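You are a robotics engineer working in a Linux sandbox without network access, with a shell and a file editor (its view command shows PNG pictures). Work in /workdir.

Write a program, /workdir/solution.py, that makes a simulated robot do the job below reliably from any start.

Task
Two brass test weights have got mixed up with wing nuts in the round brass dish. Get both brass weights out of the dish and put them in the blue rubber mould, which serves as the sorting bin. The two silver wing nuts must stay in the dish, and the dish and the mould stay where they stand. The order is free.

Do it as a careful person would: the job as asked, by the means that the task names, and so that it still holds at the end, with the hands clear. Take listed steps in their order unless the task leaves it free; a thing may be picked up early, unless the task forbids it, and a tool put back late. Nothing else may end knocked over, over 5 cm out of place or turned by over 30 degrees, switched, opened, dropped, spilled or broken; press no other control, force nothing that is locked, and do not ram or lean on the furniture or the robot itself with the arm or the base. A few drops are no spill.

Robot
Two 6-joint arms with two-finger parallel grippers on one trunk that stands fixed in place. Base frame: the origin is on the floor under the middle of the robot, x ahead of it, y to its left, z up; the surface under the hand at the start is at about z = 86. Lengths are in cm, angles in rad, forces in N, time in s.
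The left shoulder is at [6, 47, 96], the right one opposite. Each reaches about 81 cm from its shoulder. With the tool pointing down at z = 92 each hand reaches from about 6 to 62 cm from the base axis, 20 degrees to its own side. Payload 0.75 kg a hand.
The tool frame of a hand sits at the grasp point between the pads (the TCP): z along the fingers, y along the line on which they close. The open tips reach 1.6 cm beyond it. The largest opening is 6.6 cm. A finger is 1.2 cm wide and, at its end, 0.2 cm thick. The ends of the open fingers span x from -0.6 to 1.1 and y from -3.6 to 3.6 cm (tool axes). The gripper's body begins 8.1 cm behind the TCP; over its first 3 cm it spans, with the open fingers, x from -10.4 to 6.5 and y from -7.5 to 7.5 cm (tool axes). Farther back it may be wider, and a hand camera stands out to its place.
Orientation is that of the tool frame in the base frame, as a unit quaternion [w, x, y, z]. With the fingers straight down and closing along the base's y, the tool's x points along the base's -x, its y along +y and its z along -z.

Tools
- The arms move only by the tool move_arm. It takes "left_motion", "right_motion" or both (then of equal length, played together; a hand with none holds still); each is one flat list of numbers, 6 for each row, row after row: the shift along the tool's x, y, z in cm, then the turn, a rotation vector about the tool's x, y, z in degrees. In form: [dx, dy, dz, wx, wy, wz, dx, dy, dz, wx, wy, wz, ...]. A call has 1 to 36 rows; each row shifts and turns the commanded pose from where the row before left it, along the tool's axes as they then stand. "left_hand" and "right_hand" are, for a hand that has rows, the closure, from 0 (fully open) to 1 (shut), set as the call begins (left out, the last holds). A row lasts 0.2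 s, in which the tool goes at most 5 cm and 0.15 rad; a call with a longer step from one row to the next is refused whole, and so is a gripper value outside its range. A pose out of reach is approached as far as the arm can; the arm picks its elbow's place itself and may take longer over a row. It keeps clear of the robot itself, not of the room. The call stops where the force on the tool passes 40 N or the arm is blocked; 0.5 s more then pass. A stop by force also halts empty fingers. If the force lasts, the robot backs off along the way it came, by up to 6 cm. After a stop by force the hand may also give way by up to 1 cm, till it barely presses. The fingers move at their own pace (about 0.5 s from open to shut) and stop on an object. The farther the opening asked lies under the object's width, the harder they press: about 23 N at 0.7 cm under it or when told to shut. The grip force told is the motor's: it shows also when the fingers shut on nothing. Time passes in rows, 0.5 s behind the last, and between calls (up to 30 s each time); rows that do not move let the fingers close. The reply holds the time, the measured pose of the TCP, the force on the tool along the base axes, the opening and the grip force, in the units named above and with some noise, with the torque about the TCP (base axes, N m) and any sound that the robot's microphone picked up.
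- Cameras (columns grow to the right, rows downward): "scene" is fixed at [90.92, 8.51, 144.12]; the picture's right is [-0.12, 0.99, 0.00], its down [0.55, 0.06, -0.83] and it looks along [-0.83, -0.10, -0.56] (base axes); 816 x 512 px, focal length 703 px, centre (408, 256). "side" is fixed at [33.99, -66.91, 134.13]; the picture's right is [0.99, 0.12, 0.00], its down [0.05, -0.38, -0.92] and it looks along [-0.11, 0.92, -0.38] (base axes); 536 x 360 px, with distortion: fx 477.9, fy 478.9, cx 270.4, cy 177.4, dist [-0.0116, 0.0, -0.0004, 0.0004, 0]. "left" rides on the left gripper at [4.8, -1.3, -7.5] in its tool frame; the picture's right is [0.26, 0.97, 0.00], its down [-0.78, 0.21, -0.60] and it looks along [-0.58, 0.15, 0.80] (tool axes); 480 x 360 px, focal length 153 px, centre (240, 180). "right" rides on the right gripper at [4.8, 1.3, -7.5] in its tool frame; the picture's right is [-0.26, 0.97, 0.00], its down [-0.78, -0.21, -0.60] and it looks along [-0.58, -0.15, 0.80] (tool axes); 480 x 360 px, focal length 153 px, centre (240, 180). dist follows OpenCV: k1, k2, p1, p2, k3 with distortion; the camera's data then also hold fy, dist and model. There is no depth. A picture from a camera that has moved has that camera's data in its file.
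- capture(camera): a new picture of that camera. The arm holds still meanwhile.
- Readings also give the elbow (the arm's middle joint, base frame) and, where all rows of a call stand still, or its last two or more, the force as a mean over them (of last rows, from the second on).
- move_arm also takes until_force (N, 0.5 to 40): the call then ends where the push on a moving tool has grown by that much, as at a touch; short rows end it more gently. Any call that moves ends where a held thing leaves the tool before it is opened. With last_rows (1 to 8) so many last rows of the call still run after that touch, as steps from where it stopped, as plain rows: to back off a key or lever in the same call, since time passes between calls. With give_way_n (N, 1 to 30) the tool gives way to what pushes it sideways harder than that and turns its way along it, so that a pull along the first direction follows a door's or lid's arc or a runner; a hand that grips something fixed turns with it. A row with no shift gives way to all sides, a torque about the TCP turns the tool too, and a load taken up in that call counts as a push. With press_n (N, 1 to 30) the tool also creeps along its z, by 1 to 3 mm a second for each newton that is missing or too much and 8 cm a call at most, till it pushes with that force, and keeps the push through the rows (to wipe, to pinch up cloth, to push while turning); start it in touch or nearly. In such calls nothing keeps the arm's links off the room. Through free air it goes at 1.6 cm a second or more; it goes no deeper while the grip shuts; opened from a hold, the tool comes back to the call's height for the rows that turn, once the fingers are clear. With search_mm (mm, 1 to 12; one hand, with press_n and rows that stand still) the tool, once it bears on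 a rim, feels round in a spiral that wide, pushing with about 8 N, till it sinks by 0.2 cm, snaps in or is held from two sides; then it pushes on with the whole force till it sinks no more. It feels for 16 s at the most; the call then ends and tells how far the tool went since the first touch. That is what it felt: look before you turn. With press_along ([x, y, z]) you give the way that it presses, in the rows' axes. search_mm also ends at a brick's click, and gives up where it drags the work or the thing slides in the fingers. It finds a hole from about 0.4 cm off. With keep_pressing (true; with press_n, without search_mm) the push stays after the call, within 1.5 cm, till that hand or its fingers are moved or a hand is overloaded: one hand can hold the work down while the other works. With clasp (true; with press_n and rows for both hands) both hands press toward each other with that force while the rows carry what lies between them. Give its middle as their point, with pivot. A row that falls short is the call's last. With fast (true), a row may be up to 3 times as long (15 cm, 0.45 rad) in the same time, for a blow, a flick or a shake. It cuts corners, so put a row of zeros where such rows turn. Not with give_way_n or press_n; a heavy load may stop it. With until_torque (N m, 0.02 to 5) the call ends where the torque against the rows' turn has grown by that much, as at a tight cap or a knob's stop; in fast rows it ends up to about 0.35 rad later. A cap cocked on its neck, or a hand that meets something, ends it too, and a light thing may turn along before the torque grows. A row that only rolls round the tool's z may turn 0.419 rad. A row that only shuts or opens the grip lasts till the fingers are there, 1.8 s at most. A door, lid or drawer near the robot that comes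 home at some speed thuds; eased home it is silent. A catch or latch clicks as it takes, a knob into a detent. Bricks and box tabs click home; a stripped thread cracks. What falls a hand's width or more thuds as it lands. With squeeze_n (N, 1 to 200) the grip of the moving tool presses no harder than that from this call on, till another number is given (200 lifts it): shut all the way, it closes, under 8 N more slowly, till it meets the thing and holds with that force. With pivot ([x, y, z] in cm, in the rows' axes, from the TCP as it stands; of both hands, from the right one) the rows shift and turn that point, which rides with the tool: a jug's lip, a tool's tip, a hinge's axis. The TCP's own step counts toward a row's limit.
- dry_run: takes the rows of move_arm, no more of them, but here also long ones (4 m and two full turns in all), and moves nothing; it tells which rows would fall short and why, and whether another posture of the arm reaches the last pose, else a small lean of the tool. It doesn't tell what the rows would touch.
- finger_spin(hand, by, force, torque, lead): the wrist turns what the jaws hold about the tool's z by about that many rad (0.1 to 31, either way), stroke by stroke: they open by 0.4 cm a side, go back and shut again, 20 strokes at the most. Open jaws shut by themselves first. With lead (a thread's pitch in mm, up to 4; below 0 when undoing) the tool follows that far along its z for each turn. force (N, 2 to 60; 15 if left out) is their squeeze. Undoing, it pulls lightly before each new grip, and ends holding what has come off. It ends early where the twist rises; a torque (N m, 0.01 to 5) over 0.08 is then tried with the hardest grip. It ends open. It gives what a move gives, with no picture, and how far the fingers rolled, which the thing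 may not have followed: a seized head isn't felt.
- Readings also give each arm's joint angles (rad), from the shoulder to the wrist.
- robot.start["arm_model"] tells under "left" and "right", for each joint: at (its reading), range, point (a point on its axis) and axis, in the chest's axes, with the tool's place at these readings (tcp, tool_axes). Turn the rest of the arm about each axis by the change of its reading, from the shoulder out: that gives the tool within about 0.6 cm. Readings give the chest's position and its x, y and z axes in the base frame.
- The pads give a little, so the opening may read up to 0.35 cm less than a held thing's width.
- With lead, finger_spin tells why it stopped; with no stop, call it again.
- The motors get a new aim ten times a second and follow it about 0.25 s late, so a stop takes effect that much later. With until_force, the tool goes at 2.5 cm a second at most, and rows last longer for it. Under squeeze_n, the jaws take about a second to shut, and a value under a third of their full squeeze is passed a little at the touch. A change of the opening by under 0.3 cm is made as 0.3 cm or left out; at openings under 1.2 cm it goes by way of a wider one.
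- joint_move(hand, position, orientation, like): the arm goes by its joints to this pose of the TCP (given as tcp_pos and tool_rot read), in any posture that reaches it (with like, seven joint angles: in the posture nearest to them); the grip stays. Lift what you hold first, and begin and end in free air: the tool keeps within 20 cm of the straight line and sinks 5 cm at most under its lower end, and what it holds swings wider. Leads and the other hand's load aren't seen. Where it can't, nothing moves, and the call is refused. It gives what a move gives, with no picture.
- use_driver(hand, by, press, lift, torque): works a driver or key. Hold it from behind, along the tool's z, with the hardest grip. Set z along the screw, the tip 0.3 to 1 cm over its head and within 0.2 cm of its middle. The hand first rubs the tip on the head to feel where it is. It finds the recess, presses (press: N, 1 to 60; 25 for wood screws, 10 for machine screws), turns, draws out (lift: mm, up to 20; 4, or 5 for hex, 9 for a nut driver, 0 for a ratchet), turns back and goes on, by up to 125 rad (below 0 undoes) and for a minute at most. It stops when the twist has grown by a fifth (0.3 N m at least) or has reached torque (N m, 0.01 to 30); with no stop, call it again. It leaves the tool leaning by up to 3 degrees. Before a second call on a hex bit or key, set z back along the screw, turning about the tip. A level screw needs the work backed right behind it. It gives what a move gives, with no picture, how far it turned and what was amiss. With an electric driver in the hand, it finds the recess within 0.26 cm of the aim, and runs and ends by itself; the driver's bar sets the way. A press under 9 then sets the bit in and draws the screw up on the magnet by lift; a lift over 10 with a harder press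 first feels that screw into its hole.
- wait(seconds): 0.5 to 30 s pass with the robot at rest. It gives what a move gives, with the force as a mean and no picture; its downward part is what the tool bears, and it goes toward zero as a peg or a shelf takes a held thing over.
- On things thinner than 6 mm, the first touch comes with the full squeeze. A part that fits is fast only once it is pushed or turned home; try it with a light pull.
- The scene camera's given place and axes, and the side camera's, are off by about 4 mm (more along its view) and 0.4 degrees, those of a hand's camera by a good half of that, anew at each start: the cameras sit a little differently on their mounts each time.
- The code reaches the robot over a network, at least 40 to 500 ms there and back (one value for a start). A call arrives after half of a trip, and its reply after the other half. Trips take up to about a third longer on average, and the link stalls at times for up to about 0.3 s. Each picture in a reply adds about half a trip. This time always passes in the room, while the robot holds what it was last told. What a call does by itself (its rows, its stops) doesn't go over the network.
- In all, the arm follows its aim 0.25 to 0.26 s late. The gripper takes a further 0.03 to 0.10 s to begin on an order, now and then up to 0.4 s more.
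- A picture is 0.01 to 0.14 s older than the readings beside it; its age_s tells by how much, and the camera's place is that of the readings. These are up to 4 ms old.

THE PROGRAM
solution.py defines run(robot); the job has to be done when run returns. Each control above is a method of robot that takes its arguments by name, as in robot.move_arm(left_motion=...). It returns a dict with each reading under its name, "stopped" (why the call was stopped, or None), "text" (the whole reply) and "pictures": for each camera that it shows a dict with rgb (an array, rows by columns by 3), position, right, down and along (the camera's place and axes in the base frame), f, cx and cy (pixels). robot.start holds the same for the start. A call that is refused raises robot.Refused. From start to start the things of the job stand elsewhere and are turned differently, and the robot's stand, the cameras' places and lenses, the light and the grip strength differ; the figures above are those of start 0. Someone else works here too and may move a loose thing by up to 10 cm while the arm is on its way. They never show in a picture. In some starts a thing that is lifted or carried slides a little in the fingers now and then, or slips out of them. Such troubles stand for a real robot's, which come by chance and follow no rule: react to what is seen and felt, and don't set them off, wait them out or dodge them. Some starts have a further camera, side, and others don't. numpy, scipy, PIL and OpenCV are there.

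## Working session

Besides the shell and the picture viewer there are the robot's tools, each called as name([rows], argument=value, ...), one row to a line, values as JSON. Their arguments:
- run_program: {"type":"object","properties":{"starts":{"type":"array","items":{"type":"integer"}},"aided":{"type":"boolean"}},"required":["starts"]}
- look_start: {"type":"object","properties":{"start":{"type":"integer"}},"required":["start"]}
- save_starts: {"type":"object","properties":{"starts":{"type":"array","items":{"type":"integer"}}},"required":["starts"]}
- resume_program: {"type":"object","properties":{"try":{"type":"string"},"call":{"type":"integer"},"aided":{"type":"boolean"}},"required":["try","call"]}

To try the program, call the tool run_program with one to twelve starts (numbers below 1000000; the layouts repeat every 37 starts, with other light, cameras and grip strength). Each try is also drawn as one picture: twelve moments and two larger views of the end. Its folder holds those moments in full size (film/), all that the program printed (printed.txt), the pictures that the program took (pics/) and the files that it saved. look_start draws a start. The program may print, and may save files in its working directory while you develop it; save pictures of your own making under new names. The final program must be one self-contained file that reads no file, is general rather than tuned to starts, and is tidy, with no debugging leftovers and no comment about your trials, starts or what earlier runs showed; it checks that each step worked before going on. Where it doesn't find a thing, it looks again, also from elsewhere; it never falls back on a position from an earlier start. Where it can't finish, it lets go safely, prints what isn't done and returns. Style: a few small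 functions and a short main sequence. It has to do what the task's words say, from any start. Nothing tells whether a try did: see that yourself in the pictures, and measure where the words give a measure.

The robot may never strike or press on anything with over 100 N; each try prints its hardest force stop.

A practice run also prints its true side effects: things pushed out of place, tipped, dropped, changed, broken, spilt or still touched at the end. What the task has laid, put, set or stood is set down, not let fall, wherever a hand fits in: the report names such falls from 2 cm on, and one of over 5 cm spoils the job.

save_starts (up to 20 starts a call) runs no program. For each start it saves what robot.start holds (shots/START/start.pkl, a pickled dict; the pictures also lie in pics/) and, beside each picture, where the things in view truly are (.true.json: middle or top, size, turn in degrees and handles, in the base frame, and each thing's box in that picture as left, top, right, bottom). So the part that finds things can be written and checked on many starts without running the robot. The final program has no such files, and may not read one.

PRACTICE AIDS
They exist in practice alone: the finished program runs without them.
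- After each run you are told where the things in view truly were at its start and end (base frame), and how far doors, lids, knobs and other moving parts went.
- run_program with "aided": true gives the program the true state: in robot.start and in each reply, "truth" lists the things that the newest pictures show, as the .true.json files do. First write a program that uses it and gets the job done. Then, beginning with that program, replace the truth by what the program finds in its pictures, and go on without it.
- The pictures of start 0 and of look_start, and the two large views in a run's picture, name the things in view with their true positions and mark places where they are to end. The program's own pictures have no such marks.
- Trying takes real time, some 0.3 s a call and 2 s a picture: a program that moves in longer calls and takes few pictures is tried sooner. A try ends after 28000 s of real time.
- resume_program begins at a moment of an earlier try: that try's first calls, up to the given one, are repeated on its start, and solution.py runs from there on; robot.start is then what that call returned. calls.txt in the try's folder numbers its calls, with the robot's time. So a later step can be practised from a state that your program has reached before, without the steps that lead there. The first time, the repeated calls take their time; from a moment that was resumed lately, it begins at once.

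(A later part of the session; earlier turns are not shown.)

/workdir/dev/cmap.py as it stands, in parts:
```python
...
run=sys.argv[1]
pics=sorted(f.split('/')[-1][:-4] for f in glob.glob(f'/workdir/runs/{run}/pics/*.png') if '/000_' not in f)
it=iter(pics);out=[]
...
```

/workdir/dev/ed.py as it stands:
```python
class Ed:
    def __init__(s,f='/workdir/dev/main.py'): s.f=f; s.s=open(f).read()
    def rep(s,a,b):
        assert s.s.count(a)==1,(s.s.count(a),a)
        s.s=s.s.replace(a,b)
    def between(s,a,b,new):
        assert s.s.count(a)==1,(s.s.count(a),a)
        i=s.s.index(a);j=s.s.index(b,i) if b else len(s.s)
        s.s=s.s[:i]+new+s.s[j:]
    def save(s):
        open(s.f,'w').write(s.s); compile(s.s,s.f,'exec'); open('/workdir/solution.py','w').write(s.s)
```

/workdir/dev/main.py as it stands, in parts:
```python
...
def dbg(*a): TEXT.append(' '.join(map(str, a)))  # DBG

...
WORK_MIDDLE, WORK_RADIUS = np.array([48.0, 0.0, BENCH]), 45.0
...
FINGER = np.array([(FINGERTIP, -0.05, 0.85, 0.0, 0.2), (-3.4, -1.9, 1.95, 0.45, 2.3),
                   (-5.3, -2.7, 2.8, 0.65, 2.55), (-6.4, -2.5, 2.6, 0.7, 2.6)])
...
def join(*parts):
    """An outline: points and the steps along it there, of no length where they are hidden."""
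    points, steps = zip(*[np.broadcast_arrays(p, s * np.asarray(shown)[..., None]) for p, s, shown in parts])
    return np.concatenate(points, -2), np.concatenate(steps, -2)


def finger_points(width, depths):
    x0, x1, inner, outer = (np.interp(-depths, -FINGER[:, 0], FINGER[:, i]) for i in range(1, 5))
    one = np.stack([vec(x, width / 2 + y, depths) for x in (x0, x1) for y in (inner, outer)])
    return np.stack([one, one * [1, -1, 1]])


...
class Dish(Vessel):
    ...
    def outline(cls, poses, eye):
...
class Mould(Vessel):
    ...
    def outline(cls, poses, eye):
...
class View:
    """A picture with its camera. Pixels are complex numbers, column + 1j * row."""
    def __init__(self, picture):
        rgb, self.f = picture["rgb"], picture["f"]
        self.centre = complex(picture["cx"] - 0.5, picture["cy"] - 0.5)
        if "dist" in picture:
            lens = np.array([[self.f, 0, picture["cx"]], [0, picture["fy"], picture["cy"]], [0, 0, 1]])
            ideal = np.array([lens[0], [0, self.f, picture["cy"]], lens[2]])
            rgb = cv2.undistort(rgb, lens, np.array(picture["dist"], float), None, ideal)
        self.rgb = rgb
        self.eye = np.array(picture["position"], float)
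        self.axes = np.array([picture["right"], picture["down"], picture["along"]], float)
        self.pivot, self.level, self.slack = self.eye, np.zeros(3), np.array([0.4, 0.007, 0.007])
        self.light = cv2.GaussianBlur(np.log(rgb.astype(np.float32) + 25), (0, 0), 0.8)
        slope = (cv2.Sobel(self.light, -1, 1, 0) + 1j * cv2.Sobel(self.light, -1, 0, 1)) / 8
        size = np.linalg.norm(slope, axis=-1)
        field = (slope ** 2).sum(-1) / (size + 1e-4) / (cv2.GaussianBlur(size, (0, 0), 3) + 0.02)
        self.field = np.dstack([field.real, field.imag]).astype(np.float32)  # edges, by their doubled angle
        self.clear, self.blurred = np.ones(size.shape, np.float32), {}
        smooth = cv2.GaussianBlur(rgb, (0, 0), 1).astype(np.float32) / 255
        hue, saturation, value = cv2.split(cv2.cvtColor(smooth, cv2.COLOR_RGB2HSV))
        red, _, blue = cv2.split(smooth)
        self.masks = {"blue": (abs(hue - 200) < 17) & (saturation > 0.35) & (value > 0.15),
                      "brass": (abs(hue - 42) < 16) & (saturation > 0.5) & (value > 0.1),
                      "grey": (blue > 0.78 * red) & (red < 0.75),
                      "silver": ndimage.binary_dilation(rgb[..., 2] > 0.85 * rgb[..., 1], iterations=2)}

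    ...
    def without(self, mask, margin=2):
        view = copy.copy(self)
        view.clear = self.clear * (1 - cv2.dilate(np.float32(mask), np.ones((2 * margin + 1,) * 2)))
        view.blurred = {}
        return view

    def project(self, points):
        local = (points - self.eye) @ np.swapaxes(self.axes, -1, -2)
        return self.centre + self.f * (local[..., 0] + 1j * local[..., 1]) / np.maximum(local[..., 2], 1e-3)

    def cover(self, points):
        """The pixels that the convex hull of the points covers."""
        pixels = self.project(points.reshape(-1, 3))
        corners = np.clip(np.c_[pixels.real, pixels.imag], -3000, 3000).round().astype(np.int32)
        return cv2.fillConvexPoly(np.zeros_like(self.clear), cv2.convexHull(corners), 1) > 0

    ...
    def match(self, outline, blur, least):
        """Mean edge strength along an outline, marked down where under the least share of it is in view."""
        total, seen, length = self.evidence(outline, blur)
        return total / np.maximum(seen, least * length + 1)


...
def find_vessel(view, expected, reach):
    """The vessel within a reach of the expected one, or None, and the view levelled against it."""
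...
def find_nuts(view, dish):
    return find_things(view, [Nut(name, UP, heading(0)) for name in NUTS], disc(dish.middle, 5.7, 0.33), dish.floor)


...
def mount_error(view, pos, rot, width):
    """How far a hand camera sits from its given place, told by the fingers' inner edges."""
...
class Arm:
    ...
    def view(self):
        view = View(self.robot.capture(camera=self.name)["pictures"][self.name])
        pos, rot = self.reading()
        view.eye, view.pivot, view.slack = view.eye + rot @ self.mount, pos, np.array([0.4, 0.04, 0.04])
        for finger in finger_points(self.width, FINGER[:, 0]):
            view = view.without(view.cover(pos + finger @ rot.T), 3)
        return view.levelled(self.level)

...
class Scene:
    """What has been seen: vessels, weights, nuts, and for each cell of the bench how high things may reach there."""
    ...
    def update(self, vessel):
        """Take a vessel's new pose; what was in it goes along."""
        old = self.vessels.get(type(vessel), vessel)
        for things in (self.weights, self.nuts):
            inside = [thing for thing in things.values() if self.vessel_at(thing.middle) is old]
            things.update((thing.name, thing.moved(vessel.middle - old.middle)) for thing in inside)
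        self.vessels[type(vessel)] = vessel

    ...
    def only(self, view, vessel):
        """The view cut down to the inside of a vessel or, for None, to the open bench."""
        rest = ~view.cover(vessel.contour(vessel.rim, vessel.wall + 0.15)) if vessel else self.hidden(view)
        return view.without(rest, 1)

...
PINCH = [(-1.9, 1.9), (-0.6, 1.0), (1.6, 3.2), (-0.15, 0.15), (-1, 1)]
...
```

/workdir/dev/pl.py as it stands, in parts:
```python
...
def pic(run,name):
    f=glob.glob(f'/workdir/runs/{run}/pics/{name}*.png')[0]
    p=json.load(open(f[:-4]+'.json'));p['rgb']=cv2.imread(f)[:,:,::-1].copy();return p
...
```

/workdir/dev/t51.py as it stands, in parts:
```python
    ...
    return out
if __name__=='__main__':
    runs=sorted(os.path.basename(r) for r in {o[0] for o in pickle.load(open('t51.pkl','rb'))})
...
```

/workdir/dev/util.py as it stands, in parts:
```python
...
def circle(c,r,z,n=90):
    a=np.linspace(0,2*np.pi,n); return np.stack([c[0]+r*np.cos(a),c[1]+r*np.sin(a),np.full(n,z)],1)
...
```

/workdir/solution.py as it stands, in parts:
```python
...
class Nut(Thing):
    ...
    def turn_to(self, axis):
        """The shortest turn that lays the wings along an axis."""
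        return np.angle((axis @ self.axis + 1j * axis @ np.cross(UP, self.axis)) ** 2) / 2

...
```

View /workdir/runs/054_start269/film.png

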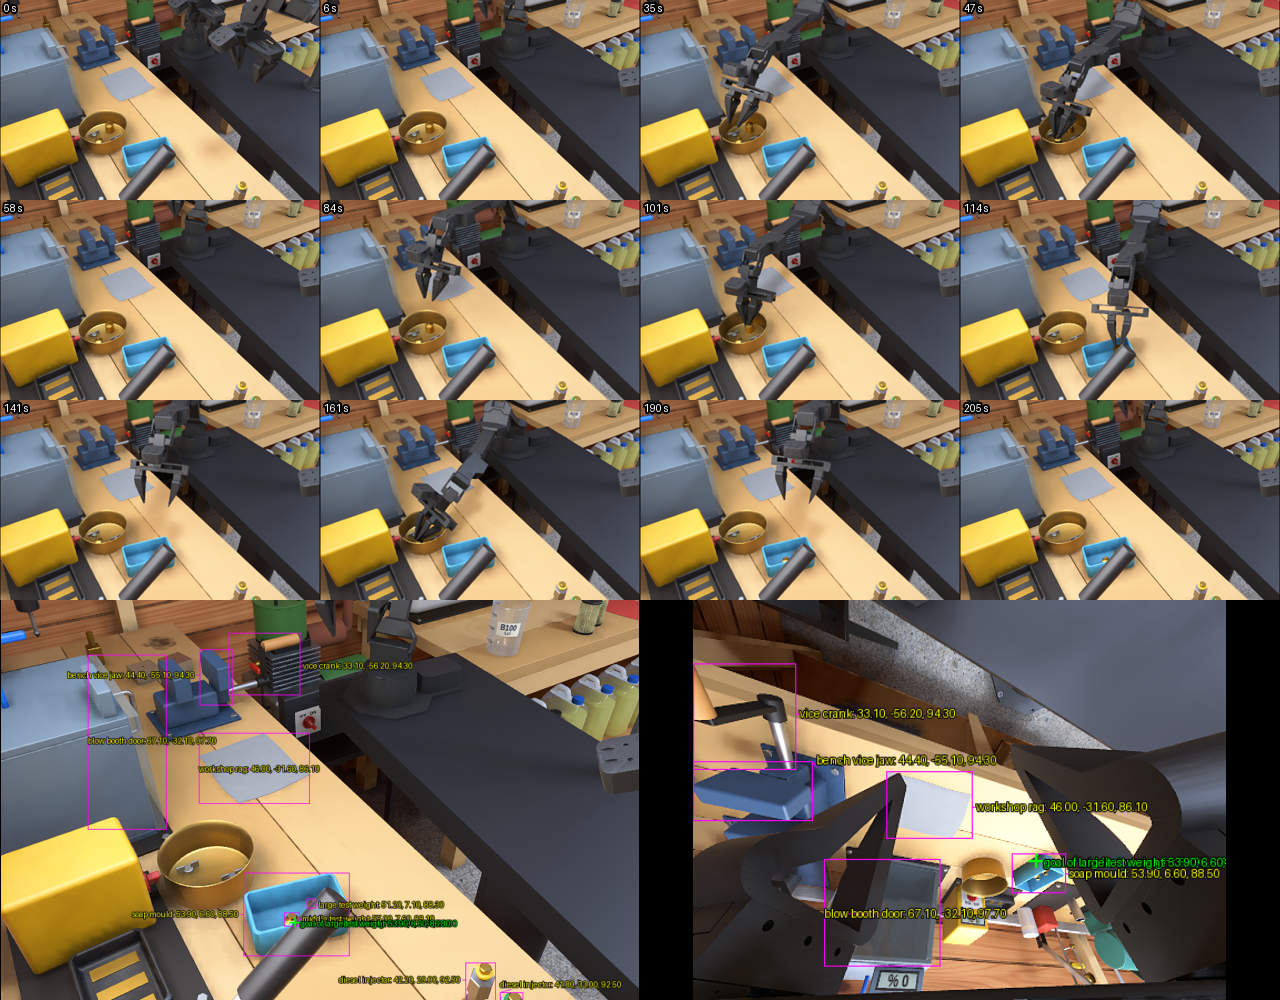

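View /workdir/runs/054_start271/film.png

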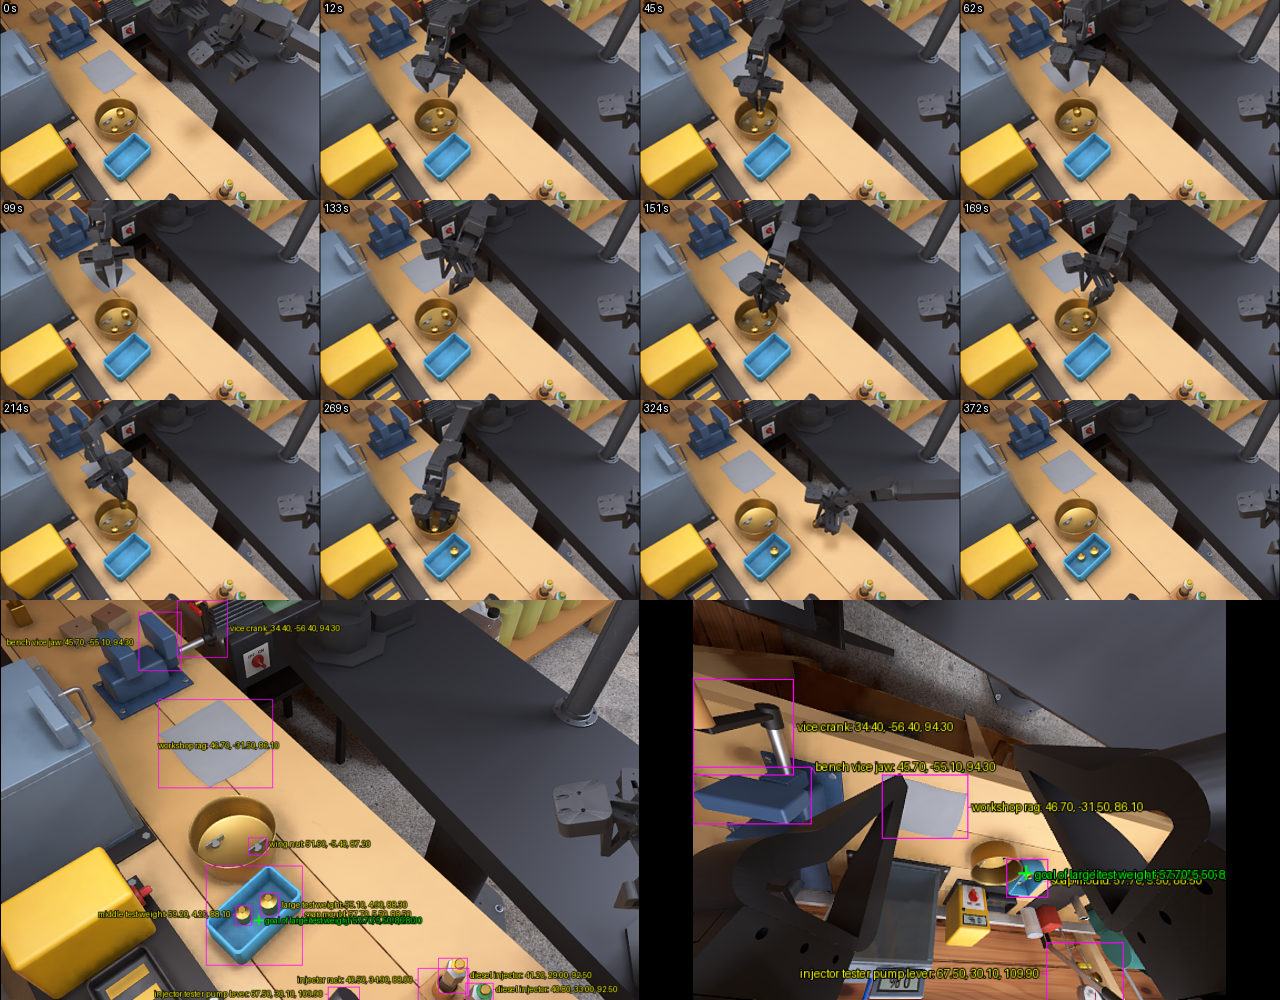

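```bash
cd /workdir && cat dev/pl.py; ls runs/054_start260/pics | grep png | tr '\n' ' '; grep capture runs/054_start260/calls.txt | tr '\n' ';' | sed 's/ s capture//g'
```

```text
import sys; sys.path.insert(0,'/workdir/dev')
import json,cv2,numpy as np,glob
from main import *
import main
def pic(run,name):
    f=glob.glob(f'/workdir/runs/{run}/pics/{name}*.png')[0]
    p=json.load(open(f[:-4]+'.json'));p['rgb']=cv2.imread(f)[:,:,::-1].copy();return p
def survey(scene,views):
    for kind in (Dish,Mould):
        anywhere=kind(np.r_[WORK_MIDDLE[:2],kind.turns[0]])
        v=next(filter(None,(find_vessel(v,anywhere,WORK_RADIUS)[0] for v in views)))
        scene.update(v)
    scene.chart_anew(views)
000_left.png 000_right.png 000_scene.png 000_side.png 003_scene.png 004_side.png 007_right.png 014_right.png 017_right.png 019_right.png 021_right.png 029_right.png 031_right.png 034_right.png 036_right.png 045_right.png 052_right.png 054_right.png 056_right.png 061_right.png 063_right.png 070_right.png 073_right.png 075_right.png 077_right.png 083_right.png 090_left.png 093_left.png 095_left.png 097_left.png 105_left.png 108_left.png 110_left.png 112_left.png 120_left.png 127_right.png 133_right.png 136_scene.png 137_side.png 141_right.png 3 5.0;4 5.3;7 9.8;12 37.6;14 41.0;16 42.7;18 44.4;24 56.3;26 58.7;28 60.7;30 62.3;37 72.5;42 97.2;44 100.3;46 102.0;50 105.3;52 106.7;58 115.8;60 117.9;62 119.9;64 121.1;69 128.3;74 143.5;77 147.6;79 149.3;81 150.8;87 160.8;90 164.4;92 166.6;94 168.1;101 178.7;106 188.4;111 199.7;114 207.1;115 207.4;119 213.5;
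```

View /workdir/runs/054_start260/film.png

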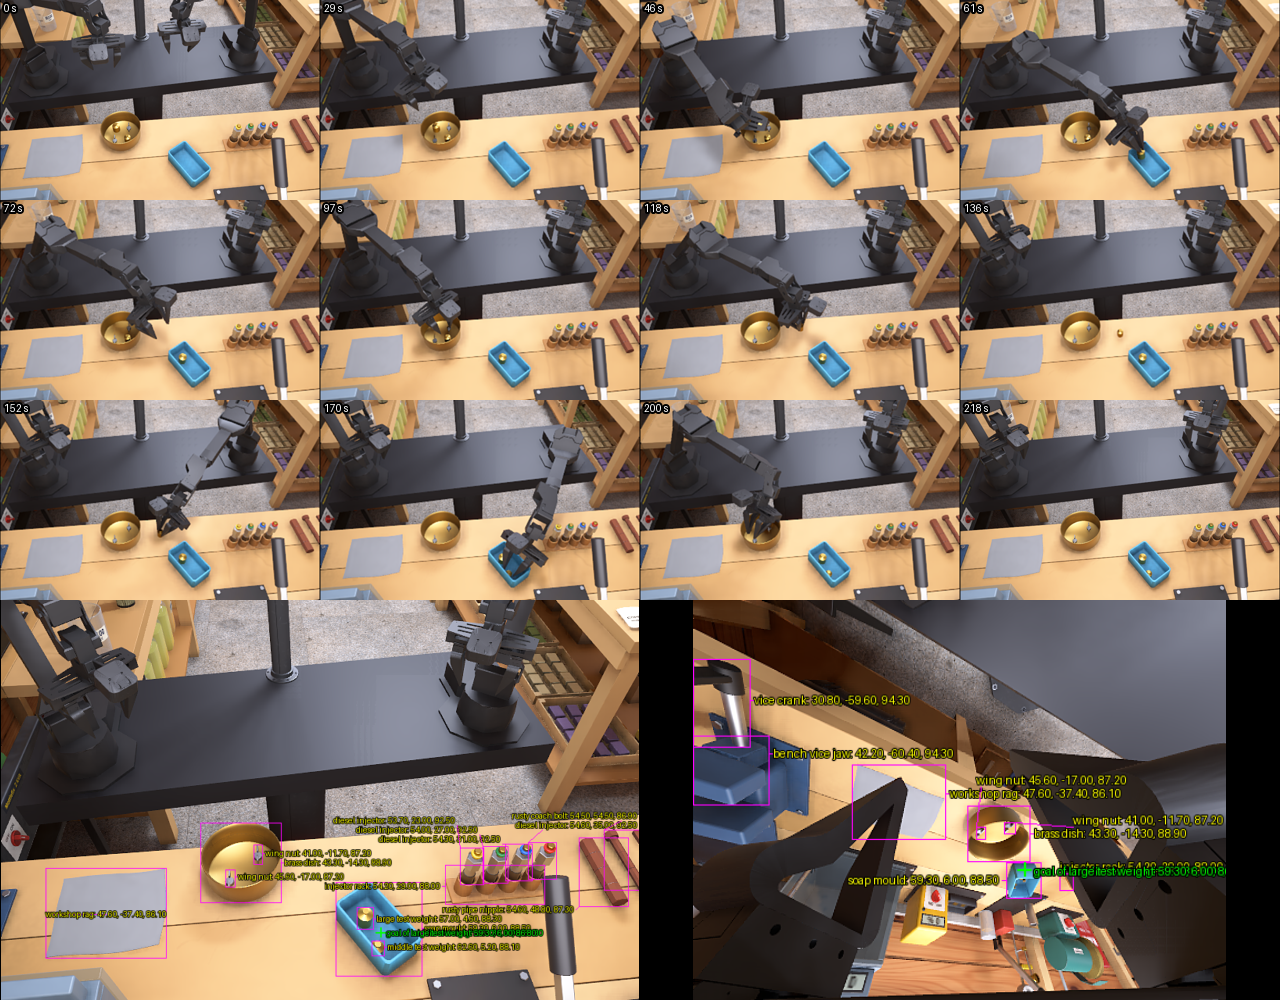

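```bash
cd /workdir && cat > dev/t60.py <<'EOF'
from pl import *
out=[]
for n in ("007","127","133","141"):
    v=View(pic("054_start260",n)); v.slack=np.array([0.4,0.04,0.04])
    d,v=find_vessel(v,Dish(np.array([43.3,-14.3])),5)
    sc=Scene(); sc.update(d)
    nuts=find_nuts(sc.only(v,d),d)
    im=cv2.resize(v.rgb[:,:,::-1],None,fx=4,fy=4,interpolation=cv2.INTER_CUBIC)
    for t in nuts:
        print(n,t.middle-d.middle,round(float(np.degrees(np.arctan(t.axis[1]/t.axis[0])))),round(t.score,2))
        p,s=t.outline(np.r_[t.middle,t.axis][None],v.eye)
        for q in v.project(p[0][np.linalg.norm(s[0],axis=1)>0]): cv2.circle(im,(int(q.real*4+2),int(q.imag*4+2)),1,(0,0,255),-1)
    c=v.project(d.middle[None])[0]*4
    x,y=int(c.real),int(c.imag)
    out.append(np.pad(im,((300,300),(300,300),(0,0)))[y:y+600,x:x+600])
cv2.imwrite('/tmp/s.png',np.vstack([np.hstack(out[:2]),np.hstack(out[2:])]))
print("\n".join(main.TEXT))
EOF
cd dev && python3 t60.py
```

```text
007 [-2.29  2.6   0.85] -4 0.8
007 [ 2.28 -2.81  0.85] -2 0.55
127 [-2.35  2.63  0.85] -11 0.8
127 [5.12 0.26 0.86] -81 0.44
133 [ 2.17 -2.58  0.86] 1 0.72
141 [-2.09  2.71  0.85] -4 0.77
141 [ 2.32 -2.72  0.85] -3 0.63Traceback (most recent call last):
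  File "/workdir/dev/t60.py", line 16, in <module>
    cv2.imwrite('/tmp/s.png',np.vstack([np.hstack(out[:2]),np.hstack(out[2:])]))
                                                           ~~~~~~~~~^^^^^^^^^
    return _nx.concatenate(arrs, 1, dtype=dtype, casting=casting)
           ~~~~~~~~~~~~~~~^^^^^^^^^^^^^^^^^^^^^^^^^^^^^^^^^^^^^^^
ValueError: all the input array dimensions except for the concatenation axis must match exactly, but along dimension 0, the array at index 0 has size 0 and the array at index 1 has size 600
```

View /tmp/s.png

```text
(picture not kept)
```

```bash
cd /workdir && cat > dev/t61.py <<'EOF'
from pl import *
import os,re
from multiprocessing import Pool
cv2.setNumThreads(1)
def one(run):
    try:
        fs=sorted(os.path.basename(f)[:-4] for f in glob.glob(f'/workdir/runs/{run}/pics/*.png'))
        hands=[f for f in fs if f[4:] in("left","right") and f[:3]!="000"][:2]
        fixed=[f for f in fs if f[4:]=="scene"][1]
        d,_=find_vessel(View(pic(run,fixed)),Dish(WORK_MIDDLE[:2]),WORK_RADIUS)
        res=[]
        for n in hands:
            v=View(pic(run,n)); v.slack=np.array([0.4,0.04,0.04])
            v=v.without(ndimage.binary_opening((v.rgb.max(-1)<110)&(v.rgb[...,2]>0.8*v.rgb[...,0]),iterations=6),3)
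            d2,v=find_vessel(v,d,13)
            if not d2: res.append((n,None)); continue
            sc=Scene(); sc.update(d2)
            res.append((n,[((t.middle-d2.middle)[:2].round(1).tolist(),round(float(np.degrees(np.arctan(t.axis[1]/t.axis[0])))),round(float(t.score),2)) for t in find_nuts(sc.only(v,d2),d2)]))
        return run,res
    except Exception as e: return run,repr(e)
runs=[os.path.basename(r) for r in sorted(glob.glob('/workdir/runs/0*_start*')) if int(os.path.basename(r)[:3]) in (*range(22,36),44,49,54)]
with Pool(os.cpu_count()) as p: R=p.map(one,runs)
import pickle; pickle.dump(R,open('t61.pkl','wb'))
good=[];n=0
for run,res in R:
    if isinstance(res,str): continue
    n+=1
    for i,(name,nuts) in enumerate(res):
        for pos,ang,s in nuts or []:
            ok=min(np.hypot(pos[0]-2.5*k,pos[1]+2.5*k) for k in (1,-1))<1.0 and abs(ang)<20
            if ok: good.append((i,s))
            else: print(run,i,name,pos,ang,s)
        if i==0 and (nuts is None or len(nuts)<2): print(run,"first view few",nuts)
g=np.array(good);print(n,len(g),np.percentile(g[g[:,0]==0,1],[0,1,5,10,25,50]))
EOF
cd dev && nproc && time OMP_NUM_THREADS=1 python3 t61.py
```

```text
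2
022_start28 1 011_right [-0.6, 3.3] 66 0.46
022_start31 1 011_right [1.3, 5.2] 45 0.54
022_start34 1 011_right [-0.5, 3.2] 43 0.52
022_start34 1 011_right [-0.5, 4.5] 40 0.45
023_start50 0 008_right [-4.0, -0.5] -2 0.47
023_start50 1 012_right [-4.0, -3.6] 16 0.46
023_start51 1 011_right [1.3, 5.5] 48 0.57
023_start55 1 011_right [1.3, 5.1] 49 0.56
026_start50 0 008_right [-4.0, -0.5] -1 0.48
026_start50 1 012_right [-4.0, -0.5] 0 0.45
029_start48 1 011_right [-3.5, 3.2] -76 0.47
029_start60 1 011_right [-0.7, 2.7] 35 0.5
029_start87 0 008_right [-1.2, -2.8] 16 0.5
030_start203 1 011_right [-1.0, 4.1] 37 0.4
030_start206 1 012_right [-1.2, 2.2] 43 0.56
030_start207 1 013_right [-0.9, 3.0] 43 0.57
030_start208 1 011_right [0.7, 4.3] 65 0.5
030_start209 1 014_left [-2.1, 4.3] 72 0.59
030_start209 1 014_left [-4.6, 3.6] -69 0.44
031_start216 1 011_right [-0.5, 3.3] 42 0.55
031_start219 1 013_right [-1.0, 3.0] 42 0.67
031_start222 1 016_left [0.8, -4.8] 5 0.43
033_start209 1 014_left [-4.9, 3.3] -77 0.58
033_start209 1 014_left [-2.2, 4.1] 72 0.53
034_start208 1 011_right [1.1, 4.5] 65 0.47
035_start236 1 013_right [1.0, 5.2] 64 0.63
035_start236 1 013_right [-1.1, 2.3] 43 0.45
035_start240 1 011_right [-1.2, 2.6] 40 0.51
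035_start240 1 011_right [0.6, 5.4] 58 0.5
035_start243 1 011_right [-1.4, 5.1] 77 0.54
035_start243 1 011_right [-0.1, 4.2] 70 0.6
035_start245 1 011_right [0.2, 5.4] 64 0.44
035_start245 1 011_right [1.3, 5.1] 44 0.48
035_start246 1 014_left [-2.3, 3.6] 72 0.68
035_start246 1 014_left [-4.9, 3.4] -77 0.49
044_start251 1 012_right [-1.0, 3.2] 41 0.42
044_start253 1 011_right [-0.3, 3.7] 64 0.45
044_start256 1 011_right [-2.4, 2.8] -80 0.5
044_start256 1 011_right [1.4, 4.9] 67 0.43
044_start257 first view few [([-2.4, 2.7], -11, 0.76)]
044_start258 1 011_right [4.5, -3.2] 3 0.52
044_start259 0 008_right [-4.2, 3.9] 32 0.59
049_start10 0 008_right [-0.7, -0.4] 4 0.42
054_start260 1 014_right [-4.7, 1.6] 64 0.5
054_start262 1 013_right [0.6, 5.4] 65 0.47
054_start266 0 009_right [-0.9, -2.8] 16 0.53
054_start267 1 011_right [-2.3, 3.8] 81 0.54
054_start270 1 015_right [-1.6, 1.9] 51 0.54
128 434 [0.43 0.46 0.52 0.55 0.61 0.71]
real	0m53.132s
user	1m37.282s
sys	0m1.644s
```

```bash
cd /workdir && cat > dev/t61.py <<'EOF'
from pl import *
import os,re
from multiprocessing import Pool
cv2.setNumThreads(1)
def tool(p,name):
    k=1 if name=="right" else -1
    A=Rotation.from_matrix(np.array([[-0.26*k,0.97,0],[-0.78,-0.21*k,-0.6],[-0.58,-0.15*k,0.8]])).as_matrix()
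    rot=Rotation.from_matrix(np.array([p["right"],p["down"],p["along"]]).T@A).as_matrix()
    return np.array(p["position"])-rot@[4.8,1.3*k,-7.5],rot
def hview(run,n,width=6.59):
    name=n[4:]; p0=pic(run,"000_"+name); mount=mount_error(View(p0),*tool(p0,name),6.59)
    p=pic(run,n); pos,rot=tool(p,name); view=View(p)
    view.eye, view.pivot, view.slack = view.eye + rot @ mount, pos, np.array([0.4, 0.04, 0.04])
    for finger in finger_points(width, FINGER[:, 0]): view = view.without(view.cover(pos + finger @ rot.T), 3)
    return view
def one(run):
    try:
        fs=sorted(os.path.basename(f)[:-4] for f in glob.glob(f'/workdir/runs/{run}/pics/*.png'))
        n=[f for f in fs if f[4:] in("left","right") and f[:3]!="000"][0]
        fixed=[f for f in fs if f[4:]=="scene"][1]
        d,_=find_vessel(View(pic(run,fixed)),Dish(WORK_MIDDLE[:2]),WORK_RADIUS)
        d2,v=find_vessel(hview(run,n),d,13)
        sc=Scene(); sc.update(d2)
        return run,n,[((t.middle-d2.middle)[:2].round(1).tolist(),round(float(np.degrees(np.arctan(t.axis[1]/t.axis[0])))),round(float(t.score),2)) for t in find_nuts(sc.only(v,d2),d2)]
    except Exception as e: return run,None,repr(e)
if __name__=="__main__":
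    runs=[os.path.basename(r) for r in sorted(glob.glob('/workdir/runs/0*_start*')) if int(os.path.basename(r)[:3]) in (*range(22,36),44,49,54)]
    with Pool(os.cpu_count()) as p: R=p.map(one,runs)
    good=[]
    for run,name,nuts in R:
        if not name: print(run,nuts); continue
        for pos,ang,s in nuts:
            ok=min(np.hypot(pos[0]-2.5*k,pos[1]+2.5*k) for k in (1,-1))<1.0 and abs(ang)<20
            if ok: good.append(s)
            else: print(run,name,pos,ang,s)
        if len(nuts)<2: print(run,"first view few",nuts)
    print(len(R),len(good),np.percentile(good,[0,1,5,10,25,50]))
EOF
cd dev && time OMP_NUM_THREADS=1 python3 t61.py
```

```text
023_start50 008_right [-4.0, -0.5] -1 0.47
024_start32 IndexError('list index out of range')
026_start50 008_right [-4.0, -0.5] -1 0.48
027_start50 IndexError('list index out of range')
028_start50 IndexError('list index out of range')
029_start87 008_right [-0.8, -2.8] 17 0.49
044_start257 first view few [([-2.4, 2.7], -11, 0.75)]
049_start10 008_right [-0.7, -0.4] 4 0.44
054_start266 first view few [([-2.5, 2.5], -2, 0.72)]
130 248 [0.43 0.45 0.51 0.55 0.61 0.71]
real	0m36.081s
user	1m6.698s
sys	0m1.152s
```

```bash
cd /workdir && cat > dev/t62.py <<'EOF'
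import glob,re,numpy as np
num=r'-?\d+\.?\d*'
good=[];bad=[];best=[]
for f in sorted(glob.glob('/workdir/runs/0*_start*/dbg.txt')):
    run=f.split('/')[-2]
    if int(run[:3]) not in (22,23,25,26,29,30,31,32,33,34,49): continue
    dish=None;b={1:0,-1:0};gripped=False
    for l in open(f):
        if 'SETBACK' in l and ('slip' in l or 'HARNESS' in l or 'missed' in l) or 'PINCH' in l: break
        if 'gripped' in l:
            gripped=True
            if run[:3] in("034",): break
        if l.strip().startswith('dish ['): dish=np.array(re.findall(num,l)[:2],float)
        m=re.match(r'\s*found \[(.*?)\] \w+ nut \[(.*?)\] \[(.*?)\]',l)
        if m:
            s=max(map(float,m[1].split(',')));p=np.array(m[2].split(),float)[:2]-dish;a=np.array(m[3].split(),float)
            if s<0.4: continue
            ang=np.degrees(np.arctan(a[1]/(a[0]+1e-9)))
            k=1 if p[0]>0 else -1
            ok=np.hypot(p[0]-2.5*k,p[1]+2.5*k)<1.2 and abs(ang)<22
            if ok:
                good.append(s)
                if not gripped: b[k]=max(b[k],s)
            else: bad.append(s);print(run,p.round(1),round(ang),s,gripped)
    best+=[(v,run) for v in b.values()]
print(len(good),np.percentile(good,[1,5,10,25,50]),sorted(best)[:14],len(best))
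EOF
python3 dev/t62.py
```

```text
023_start50 [-4.  -0.5] -2 0.47 False
023_start50 [-0.8 -2.8] 17 0.42 False
026_start50 [-4.  -0.5] -1 0.48 False
026_start50 [-4.  -0.5] 0 0.45 False
029_start87 [-0.8 -2.8] 17 0.48 False
029_start87 [-3.9 -0.5] 2 0.45 False
031_start222 [ 0.8 -4.8] 5 0.43 False
049_start10 [-0.7 -0.4] 4 0.44 False
420 [0.46   0.5195 0.56   0.63   0.735 ] [(0, '023_start50'), (0, '026_start50'), (0, '029_start87'), (0.55, '029_start48'), (0.55, '030_start204'), (0.57, '022_start1'), (0.57, '023_start53'), (0.57, '029_start49'), (0.58, '022_start23'), (0.58, '023_start69'), (0.58, '030_start200'), (0.58, '030_start201'), (0.58, '030_start207'), (0.6, '023_start52')] 142
```

```bash
cd /workdir && python3 - <<'EOF'
import glob,re,numpy as np
out=[]
for f in sorted(glob.glob('runs/0*_start*/dbg.txt')):
    run=f.split('/')[-2]
    if int(run[:3])<22: continue
    seen={}
    row=[]
    for l in open(f):
        m=re.match(r'\s*found \[(.*?)\] \w+ nut \[(.*?)\] \[(.*?)\]',l)
        if m: seen[m[3]]=max(map(float,m[1].split(',')))
        m=re.match(r'\s*PINCH \[(.*?)\] \[(.*?)\] \w+ cost (\S+)',l)
        if m and float(m[3])<45: row.append(seen.get(m[2]))
    if row: print(run,row)
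EOF
```

```text
022_start34 [0.68, 0.56]
023_start44 [0.75, 0.74, 0.59]
023_start55 [0.83]
029_start43 [0.96]
029_start60 [0.6, 0.46, 0.96]
034_start206 [0.94, 0.97, 0.8, 0.93]
034_start208 [0.82, 0.92, 0.75, 0.84]
034_start212 [0.65, 0.82, 0.52, 0.8, 0.72]
034_start231 [0.87, 0.79, 0.82, 0.83, 0.81, 0.91]
049_start13 [0.71, 0.72]
049_start2 [0.4, 0.5, 0.73]
049_start32 [0.85]
```

```bash
cd /workdir && python3 - <<'EOF'
import sys; sys.path.insert(0,'dev')
from ed import Ed
e=Ed()
e.rep("    hub, height, least_score = 0.7, 0.85, 0.4\n","    hub, height, least_score, sure_score = 0.7, 0.85, 0.4, 0.52\n")
e.rep('''            self.first_headings.setdefault(name, nut.axis)
''','''            if nut.score > nut.sure_score:
                self.first_headings.setdefault(name, nut.axis)
''')
e.rep('''        return [nut for nut in self.nuts.values() if abs(nut.turn_to(self.first_headings[nut.name])) > 0.44]
''','''        return [nut for nut in self.nuts.values()
                if nut.name in self.first_headings and abs(nut.turn_to(self.first_headings[nut.name])) > 0.44]
''')
e.save()
EOF
python3 dev/build.py /workdir/solution.py && cp solution.py dev/final_v5.py && diff dev/final_v4.py solution.py; grep -n -i -E "dbg|pickle|open\(|harness" solution.py
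```

```text
/workdir/solution.py 1412 lines
long fn outline 28
213c213
<     hub, height, least_score = 0.7, 0.85, 0.4
---
>     hub, height, least_score, sure_score = 0.7, 0.85, 0.4, 0.52
796c796,797
<         return [nut for nut in self.nuts.values() if abs(nut.turn_to(self.first_headings[nut.name])) > 0.44]
---
>         return [nut for nut in self.nuts.values()
>                 if nut.name in self.first_headings and abs(nut.turn_to(self.first_headings[nut.name])) > 0.44]
855c856,857
<             self.first_headings.setdefault(name, nut.axis)
---
>             if nut.score > nut.sure_score:
>                 self.first_headings.setdefault(name, nut.axis)
```

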